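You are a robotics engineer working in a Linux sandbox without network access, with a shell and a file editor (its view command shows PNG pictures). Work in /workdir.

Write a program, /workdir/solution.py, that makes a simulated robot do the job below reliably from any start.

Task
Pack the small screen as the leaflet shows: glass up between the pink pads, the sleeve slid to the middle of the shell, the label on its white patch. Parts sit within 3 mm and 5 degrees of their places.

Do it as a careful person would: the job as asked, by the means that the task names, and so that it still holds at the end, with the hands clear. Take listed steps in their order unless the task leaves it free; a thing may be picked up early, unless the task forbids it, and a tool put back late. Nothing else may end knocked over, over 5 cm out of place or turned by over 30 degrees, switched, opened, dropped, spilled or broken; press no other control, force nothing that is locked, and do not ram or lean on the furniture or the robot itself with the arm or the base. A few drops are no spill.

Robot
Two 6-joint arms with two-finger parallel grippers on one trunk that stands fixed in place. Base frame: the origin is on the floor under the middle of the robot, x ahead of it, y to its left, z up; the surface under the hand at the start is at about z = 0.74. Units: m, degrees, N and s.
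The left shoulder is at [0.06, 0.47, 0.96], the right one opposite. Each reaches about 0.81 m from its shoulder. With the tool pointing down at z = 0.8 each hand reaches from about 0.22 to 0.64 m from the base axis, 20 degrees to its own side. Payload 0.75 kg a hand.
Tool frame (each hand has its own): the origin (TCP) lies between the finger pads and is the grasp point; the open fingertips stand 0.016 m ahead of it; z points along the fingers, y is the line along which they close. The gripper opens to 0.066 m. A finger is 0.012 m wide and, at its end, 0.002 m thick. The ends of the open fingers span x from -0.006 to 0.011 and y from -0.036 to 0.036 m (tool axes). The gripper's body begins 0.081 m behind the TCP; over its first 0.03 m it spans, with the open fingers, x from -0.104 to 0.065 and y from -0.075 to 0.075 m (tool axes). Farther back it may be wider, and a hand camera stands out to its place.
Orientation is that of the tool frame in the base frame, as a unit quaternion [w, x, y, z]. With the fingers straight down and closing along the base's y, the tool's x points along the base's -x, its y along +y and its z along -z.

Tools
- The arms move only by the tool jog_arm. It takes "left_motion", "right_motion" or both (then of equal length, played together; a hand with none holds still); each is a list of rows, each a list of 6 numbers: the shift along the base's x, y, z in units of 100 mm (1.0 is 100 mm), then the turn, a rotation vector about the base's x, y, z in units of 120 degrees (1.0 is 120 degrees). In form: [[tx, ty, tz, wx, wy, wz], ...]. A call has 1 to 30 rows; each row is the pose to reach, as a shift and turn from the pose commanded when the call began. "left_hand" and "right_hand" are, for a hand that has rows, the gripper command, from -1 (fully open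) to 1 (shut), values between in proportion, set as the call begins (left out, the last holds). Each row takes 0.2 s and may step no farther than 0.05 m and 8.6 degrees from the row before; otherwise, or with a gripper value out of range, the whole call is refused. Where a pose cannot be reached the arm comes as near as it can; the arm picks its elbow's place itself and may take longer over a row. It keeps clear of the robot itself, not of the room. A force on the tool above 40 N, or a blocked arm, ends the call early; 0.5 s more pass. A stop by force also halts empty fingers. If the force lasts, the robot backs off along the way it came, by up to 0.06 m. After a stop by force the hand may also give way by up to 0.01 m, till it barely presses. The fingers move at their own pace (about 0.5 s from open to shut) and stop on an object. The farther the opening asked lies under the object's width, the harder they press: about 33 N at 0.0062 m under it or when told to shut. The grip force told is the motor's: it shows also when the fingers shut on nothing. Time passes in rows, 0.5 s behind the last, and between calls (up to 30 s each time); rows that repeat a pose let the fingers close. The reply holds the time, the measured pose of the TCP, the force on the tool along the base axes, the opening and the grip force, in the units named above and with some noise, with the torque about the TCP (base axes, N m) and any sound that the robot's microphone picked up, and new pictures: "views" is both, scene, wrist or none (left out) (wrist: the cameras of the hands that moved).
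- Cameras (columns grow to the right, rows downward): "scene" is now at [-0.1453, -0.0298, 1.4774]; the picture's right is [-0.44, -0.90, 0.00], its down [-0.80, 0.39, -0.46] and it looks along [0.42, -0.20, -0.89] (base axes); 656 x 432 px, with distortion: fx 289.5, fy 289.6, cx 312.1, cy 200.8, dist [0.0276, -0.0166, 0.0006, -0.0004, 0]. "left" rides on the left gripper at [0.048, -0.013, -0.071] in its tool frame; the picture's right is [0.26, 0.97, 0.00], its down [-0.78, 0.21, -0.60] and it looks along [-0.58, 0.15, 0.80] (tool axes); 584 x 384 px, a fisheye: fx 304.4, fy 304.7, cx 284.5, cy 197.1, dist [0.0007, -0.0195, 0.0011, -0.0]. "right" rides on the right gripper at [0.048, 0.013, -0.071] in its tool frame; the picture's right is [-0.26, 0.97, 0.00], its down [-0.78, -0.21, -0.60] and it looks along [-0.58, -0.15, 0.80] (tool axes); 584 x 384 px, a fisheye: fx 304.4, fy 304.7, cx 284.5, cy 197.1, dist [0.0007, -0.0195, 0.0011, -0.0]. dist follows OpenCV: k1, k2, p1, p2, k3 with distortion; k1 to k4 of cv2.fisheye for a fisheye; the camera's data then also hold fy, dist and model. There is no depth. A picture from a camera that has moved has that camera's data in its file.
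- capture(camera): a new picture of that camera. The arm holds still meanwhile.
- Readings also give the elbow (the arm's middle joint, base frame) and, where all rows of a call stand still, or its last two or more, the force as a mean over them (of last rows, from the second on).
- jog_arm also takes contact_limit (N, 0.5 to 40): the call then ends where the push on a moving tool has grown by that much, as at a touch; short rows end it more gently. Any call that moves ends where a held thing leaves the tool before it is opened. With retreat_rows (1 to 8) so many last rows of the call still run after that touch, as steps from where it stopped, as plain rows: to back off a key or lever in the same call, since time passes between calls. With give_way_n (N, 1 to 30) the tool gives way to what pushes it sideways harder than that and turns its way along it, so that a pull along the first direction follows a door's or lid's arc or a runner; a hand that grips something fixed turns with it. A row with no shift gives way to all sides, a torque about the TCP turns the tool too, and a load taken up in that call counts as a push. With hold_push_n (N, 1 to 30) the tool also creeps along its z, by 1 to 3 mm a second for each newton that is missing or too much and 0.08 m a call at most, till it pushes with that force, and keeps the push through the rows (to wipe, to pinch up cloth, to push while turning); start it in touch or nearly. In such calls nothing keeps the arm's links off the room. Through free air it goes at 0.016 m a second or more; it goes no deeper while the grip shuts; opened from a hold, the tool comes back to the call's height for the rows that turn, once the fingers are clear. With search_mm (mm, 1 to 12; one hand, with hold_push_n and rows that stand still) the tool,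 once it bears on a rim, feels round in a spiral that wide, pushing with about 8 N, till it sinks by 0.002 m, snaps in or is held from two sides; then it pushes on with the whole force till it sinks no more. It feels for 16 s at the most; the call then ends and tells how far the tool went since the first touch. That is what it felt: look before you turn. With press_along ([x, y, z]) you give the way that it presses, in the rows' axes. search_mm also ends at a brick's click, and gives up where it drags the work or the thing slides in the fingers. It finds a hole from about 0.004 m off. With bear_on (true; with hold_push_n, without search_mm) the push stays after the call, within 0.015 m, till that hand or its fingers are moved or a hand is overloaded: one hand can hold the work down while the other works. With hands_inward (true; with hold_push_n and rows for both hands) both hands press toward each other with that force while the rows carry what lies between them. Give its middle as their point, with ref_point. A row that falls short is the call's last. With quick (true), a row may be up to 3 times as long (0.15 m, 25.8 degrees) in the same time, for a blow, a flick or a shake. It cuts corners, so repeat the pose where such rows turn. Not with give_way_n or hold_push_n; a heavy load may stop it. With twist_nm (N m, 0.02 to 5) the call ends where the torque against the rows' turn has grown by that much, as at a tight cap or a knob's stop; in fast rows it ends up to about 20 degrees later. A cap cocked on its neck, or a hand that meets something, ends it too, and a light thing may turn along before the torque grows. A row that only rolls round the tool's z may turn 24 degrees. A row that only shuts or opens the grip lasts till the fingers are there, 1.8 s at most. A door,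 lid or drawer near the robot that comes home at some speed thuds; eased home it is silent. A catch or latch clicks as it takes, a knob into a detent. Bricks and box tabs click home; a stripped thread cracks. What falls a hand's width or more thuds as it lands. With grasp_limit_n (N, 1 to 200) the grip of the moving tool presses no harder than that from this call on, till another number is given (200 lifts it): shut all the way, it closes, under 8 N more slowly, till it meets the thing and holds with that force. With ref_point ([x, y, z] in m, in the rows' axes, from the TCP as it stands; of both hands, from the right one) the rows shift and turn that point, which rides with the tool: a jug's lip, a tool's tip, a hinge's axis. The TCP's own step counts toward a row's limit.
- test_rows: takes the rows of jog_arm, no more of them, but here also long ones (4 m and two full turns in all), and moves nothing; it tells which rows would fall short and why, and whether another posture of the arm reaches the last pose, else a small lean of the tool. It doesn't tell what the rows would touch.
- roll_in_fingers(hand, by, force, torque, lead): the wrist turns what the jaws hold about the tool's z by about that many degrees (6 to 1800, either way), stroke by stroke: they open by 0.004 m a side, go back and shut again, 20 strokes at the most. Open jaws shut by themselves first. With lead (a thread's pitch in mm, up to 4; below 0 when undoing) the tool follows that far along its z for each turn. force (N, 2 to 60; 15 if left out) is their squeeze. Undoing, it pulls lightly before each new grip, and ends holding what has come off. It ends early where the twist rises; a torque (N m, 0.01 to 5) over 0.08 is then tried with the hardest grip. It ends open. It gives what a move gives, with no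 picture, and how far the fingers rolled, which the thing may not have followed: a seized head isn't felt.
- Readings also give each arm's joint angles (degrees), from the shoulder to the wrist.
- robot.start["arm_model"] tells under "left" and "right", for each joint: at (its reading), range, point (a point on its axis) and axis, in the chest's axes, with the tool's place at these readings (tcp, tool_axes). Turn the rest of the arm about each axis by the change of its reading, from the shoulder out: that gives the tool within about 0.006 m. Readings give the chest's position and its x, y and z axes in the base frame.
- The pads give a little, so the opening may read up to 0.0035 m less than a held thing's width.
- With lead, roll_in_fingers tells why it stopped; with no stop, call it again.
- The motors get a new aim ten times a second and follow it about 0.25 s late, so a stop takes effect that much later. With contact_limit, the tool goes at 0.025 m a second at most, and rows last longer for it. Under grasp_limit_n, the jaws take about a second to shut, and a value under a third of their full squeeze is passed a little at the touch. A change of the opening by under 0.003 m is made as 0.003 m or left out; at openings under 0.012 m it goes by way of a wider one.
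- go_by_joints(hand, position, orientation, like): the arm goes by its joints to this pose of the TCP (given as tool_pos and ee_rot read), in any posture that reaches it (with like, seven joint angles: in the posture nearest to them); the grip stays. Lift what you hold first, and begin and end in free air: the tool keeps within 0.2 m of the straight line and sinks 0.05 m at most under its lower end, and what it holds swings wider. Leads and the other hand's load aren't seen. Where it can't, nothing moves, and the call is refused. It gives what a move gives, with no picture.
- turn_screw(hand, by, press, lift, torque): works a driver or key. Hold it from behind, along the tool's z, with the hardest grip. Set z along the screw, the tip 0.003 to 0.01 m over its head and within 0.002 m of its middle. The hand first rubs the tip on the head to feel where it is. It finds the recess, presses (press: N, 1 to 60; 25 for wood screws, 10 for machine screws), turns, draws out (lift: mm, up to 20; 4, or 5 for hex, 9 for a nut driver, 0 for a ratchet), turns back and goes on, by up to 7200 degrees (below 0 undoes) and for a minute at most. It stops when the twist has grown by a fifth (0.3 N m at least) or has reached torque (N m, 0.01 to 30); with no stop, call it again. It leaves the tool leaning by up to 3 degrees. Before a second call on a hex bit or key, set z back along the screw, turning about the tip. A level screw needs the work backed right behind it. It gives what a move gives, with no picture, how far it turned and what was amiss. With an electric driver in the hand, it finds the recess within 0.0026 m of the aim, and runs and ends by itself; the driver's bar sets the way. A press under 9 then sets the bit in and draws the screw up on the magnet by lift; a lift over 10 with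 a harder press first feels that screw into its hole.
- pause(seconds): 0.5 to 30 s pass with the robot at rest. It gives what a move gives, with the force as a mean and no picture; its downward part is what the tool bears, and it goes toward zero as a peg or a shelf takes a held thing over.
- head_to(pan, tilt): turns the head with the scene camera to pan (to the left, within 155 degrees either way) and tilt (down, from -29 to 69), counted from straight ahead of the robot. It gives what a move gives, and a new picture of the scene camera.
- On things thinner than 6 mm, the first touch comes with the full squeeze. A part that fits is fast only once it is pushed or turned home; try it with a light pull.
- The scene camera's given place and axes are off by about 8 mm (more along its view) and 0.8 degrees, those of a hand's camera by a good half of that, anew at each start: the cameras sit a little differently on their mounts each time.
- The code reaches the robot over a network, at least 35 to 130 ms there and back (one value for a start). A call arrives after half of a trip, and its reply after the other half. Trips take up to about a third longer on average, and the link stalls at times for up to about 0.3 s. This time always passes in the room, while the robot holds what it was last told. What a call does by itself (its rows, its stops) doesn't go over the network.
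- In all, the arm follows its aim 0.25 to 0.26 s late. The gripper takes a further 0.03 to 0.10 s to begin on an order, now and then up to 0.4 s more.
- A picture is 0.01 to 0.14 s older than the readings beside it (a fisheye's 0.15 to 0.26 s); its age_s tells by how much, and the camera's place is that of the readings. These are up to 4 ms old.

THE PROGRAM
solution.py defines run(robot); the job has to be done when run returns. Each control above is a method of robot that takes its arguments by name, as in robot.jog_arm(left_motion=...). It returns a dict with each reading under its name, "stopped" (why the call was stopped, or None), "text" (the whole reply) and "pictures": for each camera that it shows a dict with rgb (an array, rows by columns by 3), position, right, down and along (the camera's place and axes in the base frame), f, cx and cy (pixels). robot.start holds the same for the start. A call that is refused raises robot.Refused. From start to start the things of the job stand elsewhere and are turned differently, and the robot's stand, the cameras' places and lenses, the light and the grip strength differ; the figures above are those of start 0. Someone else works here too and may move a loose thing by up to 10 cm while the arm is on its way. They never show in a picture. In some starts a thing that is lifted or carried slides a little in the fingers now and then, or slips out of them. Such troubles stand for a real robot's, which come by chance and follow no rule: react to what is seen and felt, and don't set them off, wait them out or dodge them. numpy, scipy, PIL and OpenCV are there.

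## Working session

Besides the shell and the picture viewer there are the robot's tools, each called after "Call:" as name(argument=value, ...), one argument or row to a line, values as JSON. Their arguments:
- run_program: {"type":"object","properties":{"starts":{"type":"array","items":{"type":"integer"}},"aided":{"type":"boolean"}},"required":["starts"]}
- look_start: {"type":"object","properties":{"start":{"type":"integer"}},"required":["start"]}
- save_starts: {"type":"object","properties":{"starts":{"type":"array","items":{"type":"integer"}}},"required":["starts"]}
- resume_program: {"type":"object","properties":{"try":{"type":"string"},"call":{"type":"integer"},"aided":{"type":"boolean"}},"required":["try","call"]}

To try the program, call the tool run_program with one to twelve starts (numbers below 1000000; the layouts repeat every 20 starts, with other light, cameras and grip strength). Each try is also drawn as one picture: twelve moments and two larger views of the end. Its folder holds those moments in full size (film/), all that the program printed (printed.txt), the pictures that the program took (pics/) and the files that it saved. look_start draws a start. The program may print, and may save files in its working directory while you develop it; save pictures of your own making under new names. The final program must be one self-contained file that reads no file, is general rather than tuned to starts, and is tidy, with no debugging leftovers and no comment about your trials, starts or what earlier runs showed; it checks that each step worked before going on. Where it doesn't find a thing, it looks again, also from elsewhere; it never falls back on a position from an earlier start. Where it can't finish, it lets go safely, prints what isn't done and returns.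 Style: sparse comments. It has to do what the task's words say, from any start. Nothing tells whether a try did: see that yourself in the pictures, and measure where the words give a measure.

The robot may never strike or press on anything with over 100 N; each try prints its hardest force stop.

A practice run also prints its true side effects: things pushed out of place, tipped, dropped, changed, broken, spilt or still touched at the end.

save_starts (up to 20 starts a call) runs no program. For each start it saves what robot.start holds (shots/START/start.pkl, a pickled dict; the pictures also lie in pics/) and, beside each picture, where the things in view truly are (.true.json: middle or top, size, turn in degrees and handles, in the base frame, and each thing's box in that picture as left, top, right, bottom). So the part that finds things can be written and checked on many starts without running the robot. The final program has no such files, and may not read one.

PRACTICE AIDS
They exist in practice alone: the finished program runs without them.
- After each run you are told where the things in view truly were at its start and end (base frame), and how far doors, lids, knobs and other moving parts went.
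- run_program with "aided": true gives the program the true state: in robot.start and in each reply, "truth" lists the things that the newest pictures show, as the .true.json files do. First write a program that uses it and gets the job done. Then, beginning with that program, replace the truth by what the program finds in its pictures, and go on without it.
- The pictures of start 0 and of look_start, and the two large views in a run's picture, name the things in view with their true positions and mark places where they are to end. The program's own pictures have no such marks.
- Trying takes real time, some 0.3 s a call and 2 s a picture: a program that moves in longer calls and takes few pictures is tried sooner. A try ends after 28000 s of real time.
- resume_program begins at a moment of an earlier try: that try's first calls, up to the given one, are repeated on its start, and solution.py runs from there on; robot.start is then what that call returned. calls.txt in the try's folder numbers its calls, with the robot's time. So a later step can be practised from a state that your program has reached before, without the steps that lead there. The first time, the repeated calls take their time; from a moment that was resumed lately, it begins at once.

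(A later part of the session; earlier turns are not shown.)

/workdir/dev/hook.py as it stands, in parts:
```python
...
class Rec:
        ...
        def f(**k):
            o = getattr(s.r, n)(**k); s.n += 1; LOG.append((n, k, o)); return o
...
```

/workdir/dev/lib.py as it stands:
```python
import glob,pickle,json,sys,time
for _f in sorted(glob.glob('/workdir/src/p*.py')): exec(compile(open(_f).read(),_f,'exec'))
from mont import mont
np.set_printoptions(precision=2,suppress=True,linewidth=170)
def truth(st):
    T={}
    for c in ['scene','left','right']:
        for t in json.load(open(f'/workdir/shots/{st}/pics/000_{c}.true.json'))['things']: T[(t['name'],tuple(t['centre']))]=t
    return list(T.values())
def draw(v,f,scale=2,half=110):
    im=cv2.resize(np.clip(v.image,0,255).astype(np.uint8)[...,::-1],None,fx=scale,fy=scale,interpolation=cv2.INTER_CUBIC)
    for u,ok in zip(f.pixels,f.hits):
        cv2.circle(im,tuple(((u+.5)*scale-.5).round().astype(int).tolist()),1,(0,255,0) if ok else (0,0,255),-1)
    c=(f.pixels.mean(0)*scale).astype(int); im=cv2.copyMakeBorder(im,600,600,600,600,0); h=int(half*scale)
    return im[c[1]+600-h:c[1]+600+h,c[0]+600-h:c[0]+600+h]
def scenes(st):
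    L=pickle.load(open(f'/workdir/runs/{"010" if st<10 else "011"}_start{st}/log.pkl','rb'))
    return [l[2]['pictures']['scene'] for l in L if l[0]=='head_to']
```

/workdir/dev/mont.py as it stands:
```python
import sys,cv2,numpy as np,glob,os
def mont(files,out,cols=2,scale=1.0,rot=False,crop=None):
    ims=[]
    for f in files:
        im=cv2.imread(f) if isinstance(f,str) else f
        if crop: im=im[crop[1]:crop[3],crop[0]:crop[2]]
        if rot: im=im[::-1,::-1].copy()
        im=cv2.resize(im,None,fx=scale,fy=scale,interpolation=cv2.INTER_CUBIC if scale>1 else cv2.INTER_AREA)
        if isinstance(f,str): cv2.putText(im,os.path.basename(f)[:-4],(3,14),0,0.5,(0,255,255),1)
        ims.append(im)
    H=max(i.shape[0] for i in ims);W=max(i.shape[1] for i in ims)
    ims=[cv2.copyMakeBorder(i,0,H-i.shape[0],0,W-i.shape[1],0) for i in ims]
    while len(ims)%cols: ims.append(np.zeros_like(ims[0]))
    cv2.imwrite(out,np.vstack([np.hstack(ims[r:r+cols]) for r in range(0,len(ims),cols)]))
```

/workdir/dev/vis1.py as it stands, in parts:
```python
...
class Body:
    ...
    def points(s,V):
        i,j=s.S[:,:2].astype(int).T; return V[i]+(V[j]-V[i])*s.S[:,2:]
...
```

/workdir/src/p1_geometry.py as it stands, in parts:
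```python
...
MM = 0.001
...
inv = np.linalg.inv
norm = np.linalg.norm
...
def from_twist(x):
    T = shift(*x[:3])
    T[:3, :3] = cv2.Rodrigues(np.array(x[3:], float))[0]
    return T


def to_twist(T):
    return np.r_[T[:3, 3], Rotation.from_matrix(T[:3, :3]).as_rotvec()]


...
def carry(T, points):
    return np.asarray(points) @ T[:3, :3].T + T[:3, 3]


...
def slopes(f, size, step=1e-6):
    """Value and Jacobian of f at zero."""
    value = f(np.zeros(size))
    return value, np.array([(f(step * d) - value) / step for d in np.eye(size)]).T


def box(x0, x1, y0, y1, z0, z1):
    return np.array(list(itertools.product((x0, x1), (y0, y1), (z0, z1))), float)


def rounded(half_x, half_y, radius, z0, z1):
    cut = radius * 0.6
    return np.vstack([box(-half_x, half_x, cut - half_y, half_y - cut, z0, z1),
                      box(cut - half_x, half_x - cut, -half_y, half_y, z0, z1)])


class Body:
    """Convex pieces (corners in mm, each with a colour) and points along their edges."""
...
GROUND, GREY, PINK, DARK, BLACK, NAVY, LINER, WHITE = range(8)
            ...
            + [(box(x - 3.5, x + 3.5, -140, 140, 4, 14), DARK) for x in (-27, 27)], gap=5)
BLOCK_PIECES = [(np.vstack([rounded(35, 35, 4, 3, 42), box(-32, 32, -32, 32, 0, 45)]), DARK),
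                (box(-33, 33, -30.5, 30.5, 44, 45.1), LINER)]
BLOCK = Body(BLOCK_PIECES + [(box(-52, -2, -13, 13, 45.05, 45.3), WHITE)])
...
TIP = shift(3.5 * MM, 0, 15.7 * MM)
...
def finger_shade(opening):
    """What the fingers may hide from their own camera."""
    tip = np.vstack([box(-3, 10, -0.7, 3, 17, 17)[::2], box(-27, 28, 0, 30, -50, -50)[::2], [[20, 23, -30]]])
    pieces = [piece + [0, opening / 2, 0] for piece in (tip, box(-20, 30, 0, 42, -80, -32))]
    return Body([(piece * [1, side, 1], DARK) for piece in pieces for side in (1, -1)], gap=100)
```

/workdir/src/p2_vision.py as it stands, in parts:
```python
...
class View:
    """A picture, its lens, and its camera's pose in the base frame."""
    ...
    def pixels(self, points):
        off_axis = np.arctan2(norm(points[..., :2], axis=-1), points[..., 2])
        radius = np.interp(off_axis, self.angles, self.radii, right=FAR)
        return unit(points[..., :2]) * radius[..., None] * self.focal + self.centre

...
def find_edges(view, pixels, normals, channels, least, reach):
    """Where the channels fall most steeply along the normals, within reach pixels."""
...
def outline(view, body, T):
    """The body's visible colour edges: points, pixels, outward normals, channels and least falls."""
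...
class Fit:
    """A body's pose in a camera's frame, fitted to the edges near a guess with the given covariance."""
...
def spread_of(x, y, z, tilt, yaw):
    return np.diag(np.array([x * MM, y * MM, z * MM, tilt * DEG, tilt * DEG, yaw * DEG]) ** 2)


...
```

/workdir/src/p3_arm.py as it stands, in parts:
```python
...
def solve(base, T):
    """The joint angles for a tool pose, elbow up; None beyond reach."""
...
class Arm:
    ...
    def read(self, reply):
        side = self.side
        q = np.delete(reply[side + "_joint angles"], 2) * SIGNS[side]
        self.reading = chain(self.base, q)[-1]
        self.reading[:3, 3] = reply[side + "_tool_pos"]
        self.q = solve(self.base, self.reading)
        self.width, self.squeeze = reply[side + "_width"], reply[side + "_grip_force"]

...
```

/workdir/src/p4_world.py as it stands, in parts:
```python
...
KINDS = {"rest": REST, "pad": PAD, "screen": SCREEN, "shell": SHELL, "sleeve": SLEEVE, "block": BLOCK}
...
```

Call:
run_program(
  starts=[0,3,9,12,14,18],
)

```text
start 0: the program ran to its end; ended at 170 s after 94 calls; force stops 0; side effects: none; picture: runs/013_start0/film.png
truly, at the start (base frame, m): moulded screen shell middle [0.388, -0.142, 0.747], turned -178.0 degrees; foam pad middle [0.439, 0.03, 0.756], turned 17.0 degrees; small phone screen middle [0.41, 0.121, 0.756], turned 17.0 degrees; foam pad middle [0.382, 0.211, 0.756], turned 17.0 degrees; card sleeve middle [0.432, -0.275, 0.749], turned -21.0 degrees; sleeve label middle [0.295, -0.397, 0.785], turned 20.0 degrees; ribbed pad rest middle [0.41, 0.121, 0.747], turned -73.0 degrees; label block middle [0.32, -0.388, 0.762], turned -70.0 degrees; sleeve leaflet middle [0.68, -0.005, 0.873], turned -80.0 degrees
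truly, at the end (base frame, m): moulded screen shell middle [0.388, -0.142, 0.747], turned -178.0 degrees; foam pad middle [0.439, 0.03, 0.756], turned 17.0 degrees; small phone screen middle [0.41, 0.121, 0.756], turned 17.0 degrees; foam pad middle [0.382, 0.211, 0.756], turned 17.0 degrees; card sleeve middle [0.432, -0.275, 0.749], turned -21.0 degrees; sleeve label middle [0.295, -0.397, 0.785], turned 20.0 degrees; label block middle [0.32, -0.388, 0.762], turned -70.0 degrees; ribbed pad rest middle [0.41, 0.121, 0.747], turned -73.0 degrees
rest (415.0 128.6 740.0 | -0.0 -0.0 18.4)
block (319.4 -394.9 740.0 | 0.0 -0.0 18.6)
first pad (385.2 218.8 753.5 | 0.4 0.0 18.4)
second pad (445.2 38.2 753.4 | 1.1 -0.0 18.4)
screen (416.6 129.3 750.9 | 1.1 0.6 18.3)
shell (393.4 -151.9 740.0 | -0.0 -0.0 0.2)
sleeve (434.2 -285.8 739.9 | -0.0 -0.0 157.7)

start 3: the program ran to its end; ended at 177 s after 98 calls; force stops 0; side effects: none; picture: runs/013_start3/film.png
truly, at the start (base frame, m): moulded screen shell middle [0.489, 0.019, 0.747], turned -139.0 degrees; foam pad middle [0.376, 0.192, 0.756], turned -3.0 degrees; small phone screen middle [0.38, 0.287, 0.756], turned -3.0 degrees; foam pad middle [0.385, 0.382, 0.756], turned -3.0 degrees; card sleeve middle [0.377, -0.137, 0.749], turned 142.0 degrees; sleeve label middle [0.567, -0.33, 0.785], turned 8.0 degrees; ribbed pad rest middle [0.38, 0.287, 0.747], turned -93.0 degrees; label block middle [0.594, -0.326, 0.762], turned -82.0 degrees
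truly, at the end (base frame, m): moulded screen shell middle [0.489, 0.019, 0.747], turned -139.0 degrees; foam pad middle [0.376, 0.192, 0.756], turned -3.0 degrees; small phone screen middle [0.38, 0.287, 0.756], turned -3.0 degrees; foam pad middle [0.385, 0.382, 0.756], turned -3.0 degrees; card sleeve middle [0.377, -0.137, 0.749], turned 142.0 degrees; sleeve label middle [0.567, -0.33, 0.785], turned 8.0 degrees; ribbed pad rest middle [0.38, 0.287, 0.747], turned -93.0 degrees; label block middle [0.594, -0.326, 0.762], turned -82.0 degrees
rest (376.8 286.1 740.0 | -0.0 0.0 177.3)
block (593.9 -312.2 740.0 | -0.0 -0.0 9.6)
first pad (372.7 190.8 753.5 | 1.4 0.3 -2.7)
second pad (381.6 380.6 754.1 | 0.8 0.3 -2.6)
screen (378.3 286.1 751.6 | -0.3 -0.2 177.3)
shell (484.8 18.1 740.0 | 0.0 0.0 41.3)
sleeve (371.7 -128.2 740.0 | 0.0 -0.0 143.3)

start 9: the program ran to its end; ended at 206 s after 105 calls; force stops 0; side effects: none; picture: runs/013_start9/film.png
truly, at the start (base frame, m): moulded screen shell middle [0.453, -0.025, 0.747], turned -167.0 degrees; foam pad middle [0.508, 0.13, 0.756], turned -50.0 degrees; small phone screen middle [0.581, 0.192, 0.756], turned -50.0 degrees; foam pad middle [0.653, 0.253, 0.756], turned -50.0 degrees; card sleeve middle [0.325, -0.16, 0.749], turned -142.0 degrees; sleeve label middle [0.339, -0.321, 0.785], turned -11.0 degrees; label block middle [0.365, -0.327, 0.762], turned -101.0 degrees; sleeve leaflet middle [0.64, -0.161, 0.873], turned -140.0 degrees
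truly, at the end (base frame, m): moulded screen shell middle [0.41, -0.062, 0.747], turned -167.0 degrees; foam pad middle [0.508, 0.13, 0.756], turned -50.0 degrees; small phone screen middle [0.581, 0.192, 0.756], turned -50.0 degrees; foam pad middle [0.653, 0.253, 0.756], turned -50.0 degrees; card sleeve middle [0.325, -0.16, 0.749], turned -142.0 degrees; sleeve label middle [0.339, -0.321, 0.785], turned -11.0 degrees; label block middle [0.365, -0.327, 0.762], turned -101.0 degrees; ribbed pad rest middle [0.581, 0.192, 0.747], turned -140.0 degrees
rest (582.6 205.6 740.0 | 0.0 0.0 131.7)
block (362.9 -339.2 740.0 | 0.0 0.0 -13.9)
first pad (511.5 142.1 753.2 | -0.9 0.2 131.6)
second pad (654.1 268.7 753.1 | 0.6 -0.2 131.6)
screen (583.8 205.5 751.5 | 0.3 0.3 131.5)
shell (420.9 -77.7 740.0 | 0.0 -0.0 9.8)
sleeve (331.2 -171.7 740.0 | -0.0 0.0 35.3)

start 12: the program ran to its end; ended at 180 s after 100 calls; force stops 0; side effects: none; picture: runs/013_start12/film.png
truly, at the start (base frame, m): moulded screen shell middle [0.382, -0.034, 0.747], turned 167.0 degrees; foam pad middle [0.336, 0.126, 0.756], turned 3.0 degrees; small phone screen middle [0.33, 0.221, 0.756], turned 3.0 degrees; foam pad middle [0.325, 0.316, 0.756], turned 3.0 degrees; card sleeve middle [0.43, -0.217, 0.749], turned -169.0 degrees; sleeve label middle [0.53, -0.309, 0.785], turned -34.0 degrees; label block middle [0.552, -0.324, 0.762], turned -124.0 degrees; ribbed pad rest middle [0.33, 0.221, 0.747], turned -87.0 degrees; sleeve leaflet middle [0.631, 0.078, 0.873], turned -70.0 degrees
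truly, at the end (base frame, m): moulded screen shell middle [0.382, -0.034, 0.747], turned 167.0 degrees; foam pad middle [0.336, 0.126, 0.756], turned 3.0 degrees; small phone screen middle [0.33, 0.221, 0.756], turned 3.0 degrees; foam pad middle [0.325, 0.316, 0.756], turned 3.0 degrees; card sleeve middle [0.43, -0.217, 0.749], turned -169.0 degrees; sleeve label middle [0.53, -0.309, 0.785], turned -34.0 degrees; label block middle [0.552, -0.324, 0.762], turned -124.0 degrees; ribbed pad rest middle [0.33, 0.221, 0.747], turned -87.0 degrees
rest (325.8 223.3 740.0 | -0.0 -0.0 3.8)
block (554.9 -327.7 740.0 | 0.0 0.0 -34.2)
first pad (332.2 128.4 753.4 | 0.8 0.2 3.8)
second pad (319.8 318.1 753.5 | 0.3 0.2 3.8)
screen (327.1 223.7 751.4 | -0.0 0.3 3.7)
shell (386.9 -36.1 740.0 | -0.0 -0.0 166.2)
sleeve (433.4 -219.2 740.0 | -0.0 0.0 10.5)

start 14: the program ran to its end; ended at 171 s after 95 calls; force stops 0; side effects: none; picture: runs/013_start14/film.png
truly, at the start (base frame, m): moulded screen shell middle [0.365, 0.034, 0.747], turned 177.0 degrees; foam pad middle [0.337, 0.16, 0.756], turned 6.0 degrees; small phone screen middle [0.328, 0.255, 0.756], turned 6.0 degrees; foam pad middle [0.318, 0.35, 0.756], turned 6.0 degrees; card sleeve middle [0.315, -0.069, 0.749], turned 16.0 degrees; sleeve label middle [0.495, -0.255, 0.785], turned 8.0 degrees; ribbed pad rest middle [0.328, 0.255, 0.747], turned -84.0 degrees; sleeve leaflet middle [0.6, 0.032, 0.873], turned -79.0 degrees; label block middle [0.522, -0.251, 0.762], turned -82.0 degrees
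truly, at the end (base frame, m): moulded screen shell middle [0.365, 0.034, 0.747], turned 177.0 degrees; foam pad middle [0.337, 0.16, 0.756], turned 6.0 degrees; small phone screen middle [0.328, 0.255, 0.756], turned 6.0 degrees; foam pad middle [0.318, 0.35, 0.756], turned 6.0 degrees; card sleeve middle [0.315, -0.069, 0.749], turned 16.0 degrees; sleeve label middle [0.495, -0.255, 0.785], turned 8.0 degrees; ribbed pad rest middle [0.328, 0.255, 0.747], turned -84.0 degrees; label block middle [0.522, -0.251, 0.762], turned -82.0 degrees; sealed ampelvo carton middle [0.717, 0.535, 0.791], turned -92.0 degrees
rest (332.6 264.7 740.0 | 0.0 -0.0 7.5)
block (523.8 -254.4 740.0 | -0.0 -0.0 7.2)
first pad (320.4 358.9 753.6 | 0.5 0.0 7.5)
second pad (345.0 170.3 753.5 | 0.7 -0.1 7.4)
screen (333.6 265.2 751.7 | -0.5 -0.0 7.4)
shell (377.0 44.4 740.0 | 0.0 -0.0 178.3)
sleeve (318.3 -69.5 740.0 | 0.0 0.0 15.1)

start 18: the program ran to its end; ended at 169 s after 97 calls; force stops 0; side effects: none; picture: runs/013_start18/film.png
truly, at the start (base frame, m): moulded screen shell middle [0.29, -0.047, 0.747], turned -152.0 degrees; foam pad middle [0.271, 0.159, 0.756], turned 4.0 degrees; small phone screen middle [0.263, 0.254, 0.756], turned 4.0 degrees; foam pad middle [0.256, 0.349, 0.756], turned 4.0 degrees; card sleeve middle [0.42, -0.169, 0.749], turned -108.0 degrees; sleeve label middle [0.322, -0.331, 0.785], turned 37.0 degrees; label block middle [0.344, -0.315, 0.762], turned -53.0 degrees; ribbed pad rest middle [0.263, 0.254, 0.747], turned -86.0 degrees; sleeve leaflet middle [0.621, 0.047, 0.873], turned -92.0 degrees
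truly, at the end (base frame, m): moulded screen shell middle [0.29, -0.047, 0.747], turned -152.0 degrees; foam pad middle [0.271, 0.159, 0.756], turned 4.0 degrees; small phone screen middle [0.263, 0.254, 0.756], turned 4.0 degrees; foam pad middle [0.256, 0.349, 0.756], turned 4.0 degrees; card sleeve middle [0.42, -0.169, 0.749], turned -108.0 degrees; sleeve label middle [0.322, -0.331, 0.785], turned 37.0 degrees; label block middle [0.344, -0.315, 0.762], turned -53.0 degrees; ribbed pad rest middle [0.263, 0.254, 0.747], turned -86.0 degrees; sealed ampelvo carton middle [0.717, 0.485, 0.791], turned -93.0 degrees
rest (254.9 259.3 740.0 | -0.0 0.0 5.3)
block (342.2 -315.6 740.0 | 0.0 -0.0 37.1)
first pad (246.6 353.9 753.6 | 0.3 0.6 5.3)
second pad (264.1 164.7 753.9 | 1.3 0.6 5.3)
screen (256.2 259.8 751.7 | -0.0 0.6 5.2)
shell (287.9 -48.4 740.0 | -0.0 -0.0 27.5)
sleeve (418.3 -169.9 740.0 | -0.0 0.0 71.9)
```

```bash
cd /workdir && grep -c MISSING runs/013_*/notes.txt; grep -h MISSING runs/013_*/notes.txt | cut -c1-70; grep -h REJ runs/013_*/notes.txt | cut -c1-120
cat > dev/cal.py <<'E'
from lib import *
from scipy.spatial import cKDTree
def looks(pat):
    out=[]
    for d in sorted(glob.glob('/workdir/runs/'+pat)):
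        LL=pickle.load(open(d+'/log.pkl','rb')); L=[l for l in LL if l[0] not in('dev','fit')]
        for l in LL:
            if l[0]=='dev' and l[1]['kind']=='look': out.append(dict(l[1],pic=L[l[1]['n']][2]['pictures'][l[1]['side']],run=d[14:]))
    return out
def mkview(o,name):
    v=View(o['pic']); v.pose=o['cam']
    v.blockers=[(KINDS[k.split()[-1]],inv(o['cam'])@T) for k,T in o['poses'].items() if k!=name]+[(finger_shade(round(o['width']/MM)),inv(o['cam'])@o['tip']@inv(TIP))]
    return v
def calib(O,kind,mk,par,prior,gap=3,dmax=0.24):
    obs=[]
    for o in O:
        for name in o['wanted']:
            if name.split()[-1]==kind and name in o['poses']:
                T=inv(o['cam'])@o['poses'][name]
                if norm(T[:3,3])<dmax: obs.append(dict(v=mkview(o,name),T=T,T0=T,o=o))
    par0=dict(par)
    for rnd,rs in enumerate([(6,4,3),(4,3),(3,2),(2,2),(2,2)]):
        b=Body(mk(**par),gap); keys=list(prior); dP=[]; tree=cKDTree(b.points)
        for k in keys:
            p2=dict(par); p2[k]+=0.01; b2=Body(mk(**p2),gap); j=cKDTree(b2.points).query(b.points)[1]; d=(b2.points[j]-b.points)/0.01; d[norm(d,axis=1)>3*MM]=0; dP.append(d)
        A=np.diag([1/prior[k]**2 for k in keys]); g=A@[par[k]-par0[k] for k in keys]; G=[]
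        for o in obs:
            v=o['v']; f=o['f']=Fit(v,b,o['T'],spread_of(2,2,2,1,2),rs); T=o['T']=f.T
            if f.quality<0.5: continue
            P,px,n,ch,le=outline(v,b,T); e,ok=find_edges(v,px,n,ch,le,rs[-1]); idx=tree.query(P)[1]
            F=lambda T,P:((v.pixels(carry(T,P))-e)*n).sum(1)
            r0,J=slopes(lambda x:F(T@from_twist(x),P),6)
            Jp=np.array([(F(T,P+d[idx]*0.01)-r0)/0.01 for d in dP]).T
            w=ok/(1+(r0/(0.3*rs[-1]))**2); Hi=inv(J.T@(J*w[:,None])+0.1*inv(spread_of(2,2,2,0.5,2))); B=Jp.T@(J*w[:,None])
            A+=Jp.T@(Jp*w[:,None])-B@Hi@B.T; g+=Jp.T@(w*r0)-B@Hi@(J.T@(w*r0)); G.append((f.quality,np.median(np.abs(r0[ok]))))
        for k,d in zip(keys,np.linalg.solve(A,g)): par[k]-=d
        print(len(obs),len(G),np.mean(G,0),np.min(G,0)[0].round(2),{k:round(float(v),2) for k,v in par.items()})
    return obs
if __name__=='__main__':
    O=looks('013_*')
    def blk(a=35,b=35,r=4,l0=-33,l1=33,w=30.5,t0=-52,t1=-2,tw=13,z0=3,z1=42,c=3):
        return [(np.vstack([rounded(a,b,r,z0,z1),box(c-a,a-c,c-b,b-c,0,45)]),DARK),(box(l0,l1,-w,w,44,45.1),LINER),(box(t0,t1,-tw,tw,45.05,45.3),WHITE)]
    obs=calib(O,'block',blk,dict(a=35,b=35,r=4,l0=-33,l1=33,w=30.5,t0=-52,t1=-2,tw=13,z0=3,z1=42),dict(a=1,b=1,r=2,l0=2,l1=2,w=2,z0=1,z1=1,tw=1),dmax=0.3)
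    mont([draw(o['v'],o['f'],2,90) for o in obs[::3][:8]],'../v/a.png',4)
E
cd dev && time python cal.py
```

```text
runs/013_start0/notes.txt:3
runs/013_start12/notes.txt:3
runs/013_start14/notes.txt:2
runs/013_start18/notes.txt:2
runs/013_start3/notes.txt:3
runs/013_start9/notes.txt:3
[62] look left ['screen'] MISSING q 0.44 n 204 (384.5 148.5 863.4 | 17
[65] look left ['screen'] MISSING q 0.51 n 175 (406.2 100.3 846.0 | 17
[69] look left ['screen'] MISSING q 0.65 n 187 (405.5 127.9 784.0 | 17
[66] look left ['screen'] MISSING q 0.37 n 179 (303.8 253.8 864.3 | -1
[69] look left ['screen'] MISSING q 0.22 n 197 (312.0 199.3 846.2 | 17
[73] look left ['screen'] MISSING q 0.06 n 154 (318.3 222.6 786.4 | -1
[63] look left ['screen'] MISSING q 0.21 n 228 (304.2 287.5 864.4 | 18
[66] look left ['screen'] MISSING q 0.25 n 172 (313.5 233.2 844.8 | -1
[65] look left ['screen'] MISSING q 0.28 n 200 (231.7 287.5 863.4 | 17
[68] look left ['screen'] MISSING q 0.20 n 161 (241.6 233.8 843.8 | 18
[63] look left ['screen'] MISSING q 0.22 n 184 (353.7 313.3 863.3 | 17
[66] look left ['screen'] MISSING q 0.49 n 180 (355.1 258.1 844.5 | 17
[82] look left ['shell'] MISSING q 0.14 n 103 (471.3 16.9 784.1 | -165
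[66] look left ['screen'] MISSING q 0.22 n 207 (545.7 194.8 861.0 | -1
[71] look left ['screen'] MISSING q 0.14 n 154 (589.0 236.0 860.9 | 17
[74] look left ['screen'] MISSING q 0.22 n 188 (548.6 197.5 838.8 | 18
30 30 [0.93 0.28] 0.76 {'a': 34.73, 'b': 34.65, 'r': 2.99, 'l0': -33.04, 'l1': 32.74, 'w': 29.95, 't0': -52.0, 't1': -2.0, 'tw': 13.11, 'z0': 1.61, 'z1': 42.86}
30 30 [0.96 0.11] 0.78 {'a': 34.7, 'b': 34.6, 'r': 2.81, 'l0': -33.04, 'l1': 32.69, 'w': 29.92, 't0': -52.0, 't1': -2.0, 'tw': 13.11, 'z0': 1.44, 'z1': 42.93}
30 30 [0.96 0.1 ] 0.79 {'a': 34.71, 'b': 34.6, 'r': 2.82, 'l0': -33.04, 'l1': 32.68, 'w': 29.92, 't0': -52.0, 't1': -2.0, 'tw': 13.11, 'z0': 1.51, 'z1': 42.95}
30 30 [0.96 0.1 ] 0.79 {'a': 34.72, 'b': 34.59, 'r': 2.83, 'l0': -33.04, 'l1': 32.67, 'w': 29.92, 't0': -52.0, 't1': -2.0, 'tw': 13.11, 'z0': 1.55, 'z1': 42.97}
30 30 [0.95 0.1 ] 0.79 {'a': 34.73, 'b': 34.59, 'r': 2.85, 'l0': -33.04, 'l1': 32.64, 'w': 29.92, 't0': -52.0, 't1': -2.0, 'tw': 13.11, 'z0': 1.6, 'z1': 42.98}
real	0m4.509s
user	0m4.231s
sys	0m0.387s
```

```bash
cd /workdir/dev && cat > c2.py <<'E'
from cal import *
O=looks('01[23]_*'); ims=[]
for o in O:
    if o['wanted']==['screen']:
        v=mkview(o,'screen'); T=inv(o['cam'])@o['poses']['screen']; c=v.pixels(T[:3,3]).round().astype(int); h=int(0.075/norm(T[:3,3])*300)
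        im=cv2.copyMakeBorder(np.asarray(o['pic']['rgb'])[...,::-1],300,300,300,300,0)[c[1]+300-h:c[1]+300+h,c[0]+300-h:c[0]+300+h]
        im=(255*(im/255.)**0.55).astype(np.uint8)
        im=cv2.resize(im,(320,320),interpolation=cv2.INTER_CUBIC)[::-1,::-1].copy(); cv2.putText(im,o['run'][4:]+' %d'%o['n'],(3,14),0,0.5,(0,255,255),1); ims.append(im)
mont(ims[:25],'../v/a.png',5); print(len(ims))
E
python c2.py
```

```text
31
```

View /workdir/v/a.png

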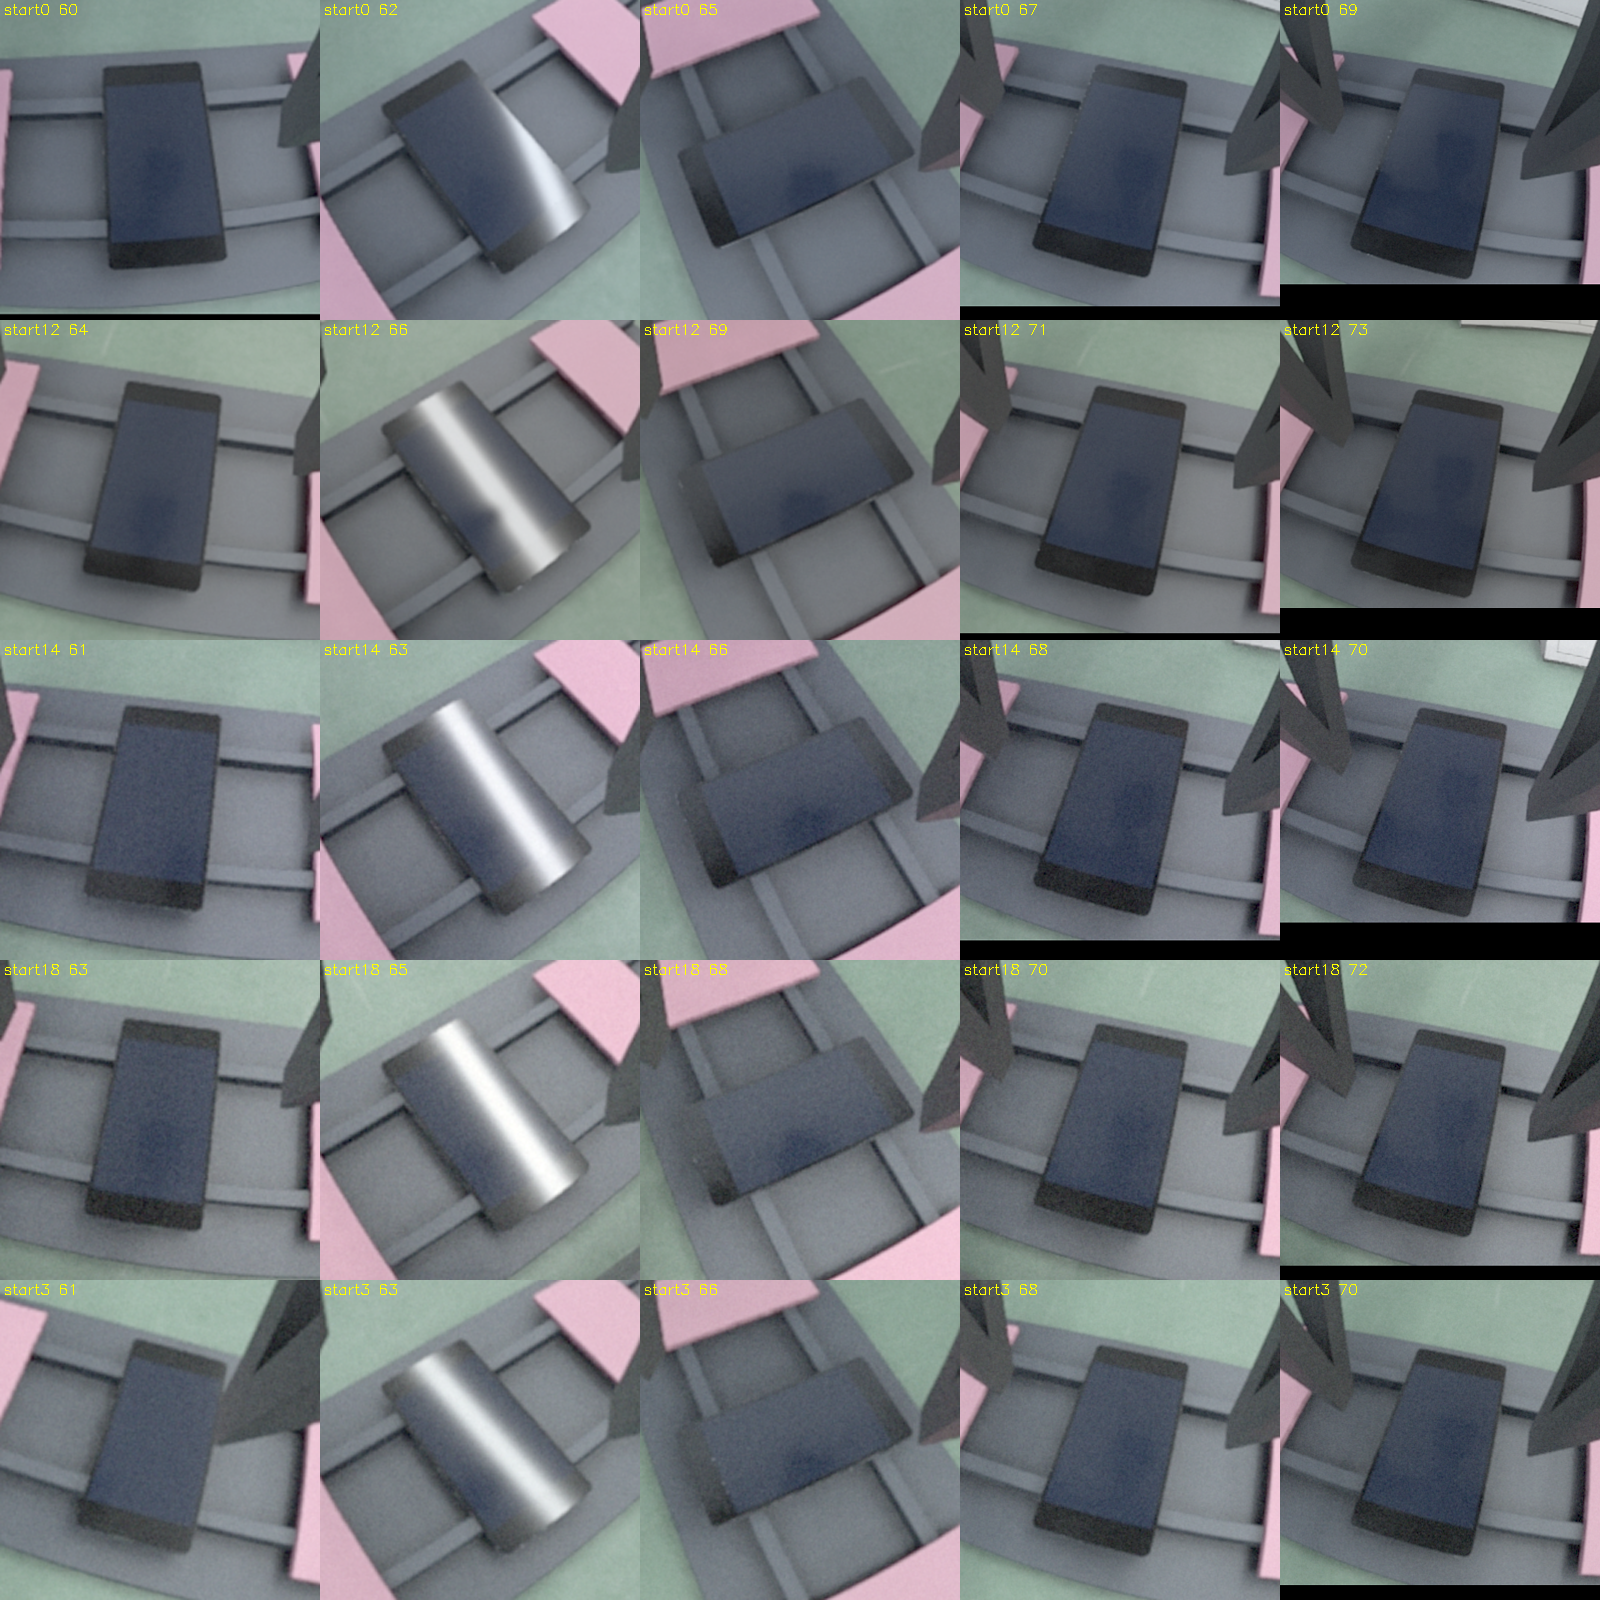

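```bash
cd /workdir && python - <<'E'
s=open('src/p1_geometry.py').read()
s=s.replace("""BLOCK_PIECES = [(np.vstack([rounded(35, 35, 4, 3, 42), box(-32, 32, -32, 32, 0, 45)]), DARK),
                (box(-33, 33, -30.5, 30.5, 44, 45.1), LINER)]""","""BLOCK_PIECES = [(np.vstack([rounded(34.7, 34.7, 2.8, 1.6, 43), box(-32, 32, -32, 32, 0, 45)]), DARK),
                (box(-33, 32.8, -30, 30, 44, 45.1), LINER)]""")
open('src/p1_geometry.py','w').write(s)
E
cd dev && cat > c3.py <<'E'
from cal import *
O=looks('01[23]_*')
def scr(L=49,W=24.5,r=5,z0=0.5,a=38.5,b=38.5,w=23): return [(rounded(L,W,r,z0,3.6),BLACK),(box(-a,b,-w,w,3,3.62),NAVY)]
obs=calib(O,'screen',scr,dict(L=49,W=24.5,r=5,z0=0.5,a=38.5,b=38.5,w=23),dict(W=1,r=2,z0=1,a=2,b=2,w=1))
for o in obs: print(o['o']['run'],o['o']['n'],round(o['f'].quality,2),o['f'].count,to_twist(inv(o['T0'])@o['T'])*np.r_[[1000]*3,[57.3]*3])
mont([draw(o['v'],o['f'],2.2,90) for o in obs[:12]],'../v/a.png',4)
def pad(L=49,W=24.5,z0=1): return [(box(-L,L,-W,W,z0,4),PINK)]
calib(O,'pad',pad,dict(L=49,W=24.5,z0=1),dict(W=1,z0=1))
def slv(L=48,W=29.8,H=17.2,pl=29,pw=18): return [(box(-L,L,-W,W,0,H),DARK),(box(-pl,pl,-pw,pw,16,H+.02),WHITE)]
calib(O,'sleeve',slv,dict(L=48,W=29.8,H=17.2,pl=29,pw=18),dict(W=1,H=1,pl=2,pw=2))
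E
python c3.py
```

```text
30 21 [0.74 0.36] 0.51 {'L': 49.0, 'W': 24.42, 'r': 5.0, 'z0': 2.04, 'a': 37.5, 'b': 37.51, 'w': 22.68}
30 26 [0.79 0.21] 0.5 {'L': 49.0, 'W': 24.4, 'r': 4.99, 'z0': 2.56, 'a': 37.34, 'b': 37.38, 'w': 22.62}
30 25 [0.8  0.18] 0.5 {'L': 49.0, 'W': 24.39, 'r': 5.0, 'z0': 2.69, 'a': 37.32, 'b': 37.35, 'w': 22.61}
30 24 [0.82 0.18] 0.53 {'L': 49.0, 'W': 24.39, 'r': 4.99, 'z0': 2.88, 'a': 37.3, 'b': 37.34, 'w': 22.6}
30 24 [0.82 0.18] 0.53 {'L': 49.0, 'W': 24.39, 'r': 4.99, 'z0': 3.11, 'a': 37.28, 'b': 37.33, 'w': 22.59}
013_start0 60 0.91 250 [-1.07  0.31  1.62 -2.5  -1.19  0.2 ]
013_start0 62 0.53 229 [-1.58  0.51  3.2  -2.33  0.31 -0.09]
013_start0 65 0.63 205 [-1.49  0.27  2.65 -2.94 -0.74  0.31]
013_start0 67 0.87 245 [-1.31 -0.08  1.76 -1.44 -0.39  0.02]
013_start0 69 0.79 208 [-1.2   0.13  1.98 -1.06 -0.25  0.05]
013_start12 64 0.93 268 [-1.15 -0.03  2.03  0.04 -0.14  0.08]
013_start12 66 0.41 205 [-0.87 -0.08  1.21 -0.21 -0.04 -0.02]
013_start12 69 0.49 205 [-1.31 -0.04  1.88  0.19 -0.37  0.03]
013_start12 71 0.86 217 [-0.75 -0.1   1.44 -0.06  0.06  0.01]
013_start12 73 0.77 193 [-0.68  0.12  1.37 -0.16  0.06  0.04]
013_start14 61 0.93 230 [-1.43 -0.21  2.13 -0.78 -0.27  0.03]
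013_start14 63 0.48 242 [-1.57 -0.13  2.11 -0.68  0.04  0.1 ]
013_start14 66 0.66 205 [-1.74 -0.24  2.55 -0.2  -0.25  0.12]
013_start14 68 0.96 245 [-0.68 -0.16  1.37  0.17 -0.05  0.03]
013_start14 70 0.91 223 [-0.27 -0.15  1.02  0.58  0.17  0.03]
013_start18 63 0.94 272 [-1.01 -0.05  2.2  -0.36  0.21  0.04]
013_start18 65 0.47 212 [-1.55  0.19  3.41  0.81  1.23 -0.72]
013_start18 68 0.58 205 [-1.21  0.21  1.82  1.38 -0.62 -0.13]
013_start18 70 0.93 230 [-0.88 -0.07  1.49  0.41 -0.06  0.  ]
013_start18 72 0.88 206 [-0.6  -0.04  1.11  0.26  0.11 -0.03]
013_start3 61 0.87 202 [ 1.63 -0.25  2.37  0.87  0.18 -0.13]
013_start3 63 0.49 205 [1.62 0.15 1.75 0.38 0.7  0.24]
013_start3 66 0.55 205 [ 2.11 -0.51  2.91  0.31  0.07  0.11]
013_start3 68 0.95 230 [ 1.07  0.09  1.77  0.19  0.22 -0.01]
013_start3 70 0.9 209 [ 0.6   0.06  1.32  0.1  -0.07 -0.01]
013_start9 66 0.7 205 [ 5.62  4.18  2.13 -0.5  -0.16  4.68]
013_start9 71 0.28 235 [-0.96  0.37  2.51  3.41 -2.11 -0.45]
013_start9 74 0.64 201 [-0.13  3.12  7.35 -0.2  -5.42  1.75]
013_start9 76 0.97 225 [ 0.63  0.24  1.68 -0.03 -0.78  0.06]
013_start9 78 0.9 217 [ 0.47  0.15  1.39 -0.2  -0.65  0.02]
60 60 [1.  0.1] 0.98 {'L': 49.0, 'W': 24.57, 'z0': 1.75}
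60 60 [1.   0.09] 0.99 {'L': 49.0, 'W': 24.58, 'z0': 1.92}
60 60 [1.   0.09] 0.98 {'L': 49.0, 'W': 24.58, 'z0': 1.98}
60 60 [1.   0.09] 0.98 {'L': 49.0, 'W': 24.58, 'z0': 2.04}
60 60 [1.   0.09] 0.97 {'L': 49.0, 'W': 24.59, 'z0': 2.04}
30 30 [0.94 0.1 ] 0.77 {'L': 48.0, 'W': 29.85, 'H': 16.96, 'pl': 28.9, 'pw': 18.07}
30 30 [0.94 0.08] 0.77 {'L': 48.0, 'W': 29.86, 'H': 16.92, 'pl': 28.89, 'pw': 18.08}
30 30 [0.94 0.08] 0.78 {'L': 48.0, 'W': 29.86, 'H': 16.89, 'pl': 28.88, 'pw': 18.08}
30 30 [0.95 0.08] 0.78 {'L': 48.0, 'W': 29.86, 'H': 16.87, 'pl': 28.88, 'pw': 18.08}
30 30 [0.95 0.08] 0.78 {'L': 48.0, 'W': 29.86, 'H': 16.84, 'pl': 28.88, 'pw': 18.08}
```

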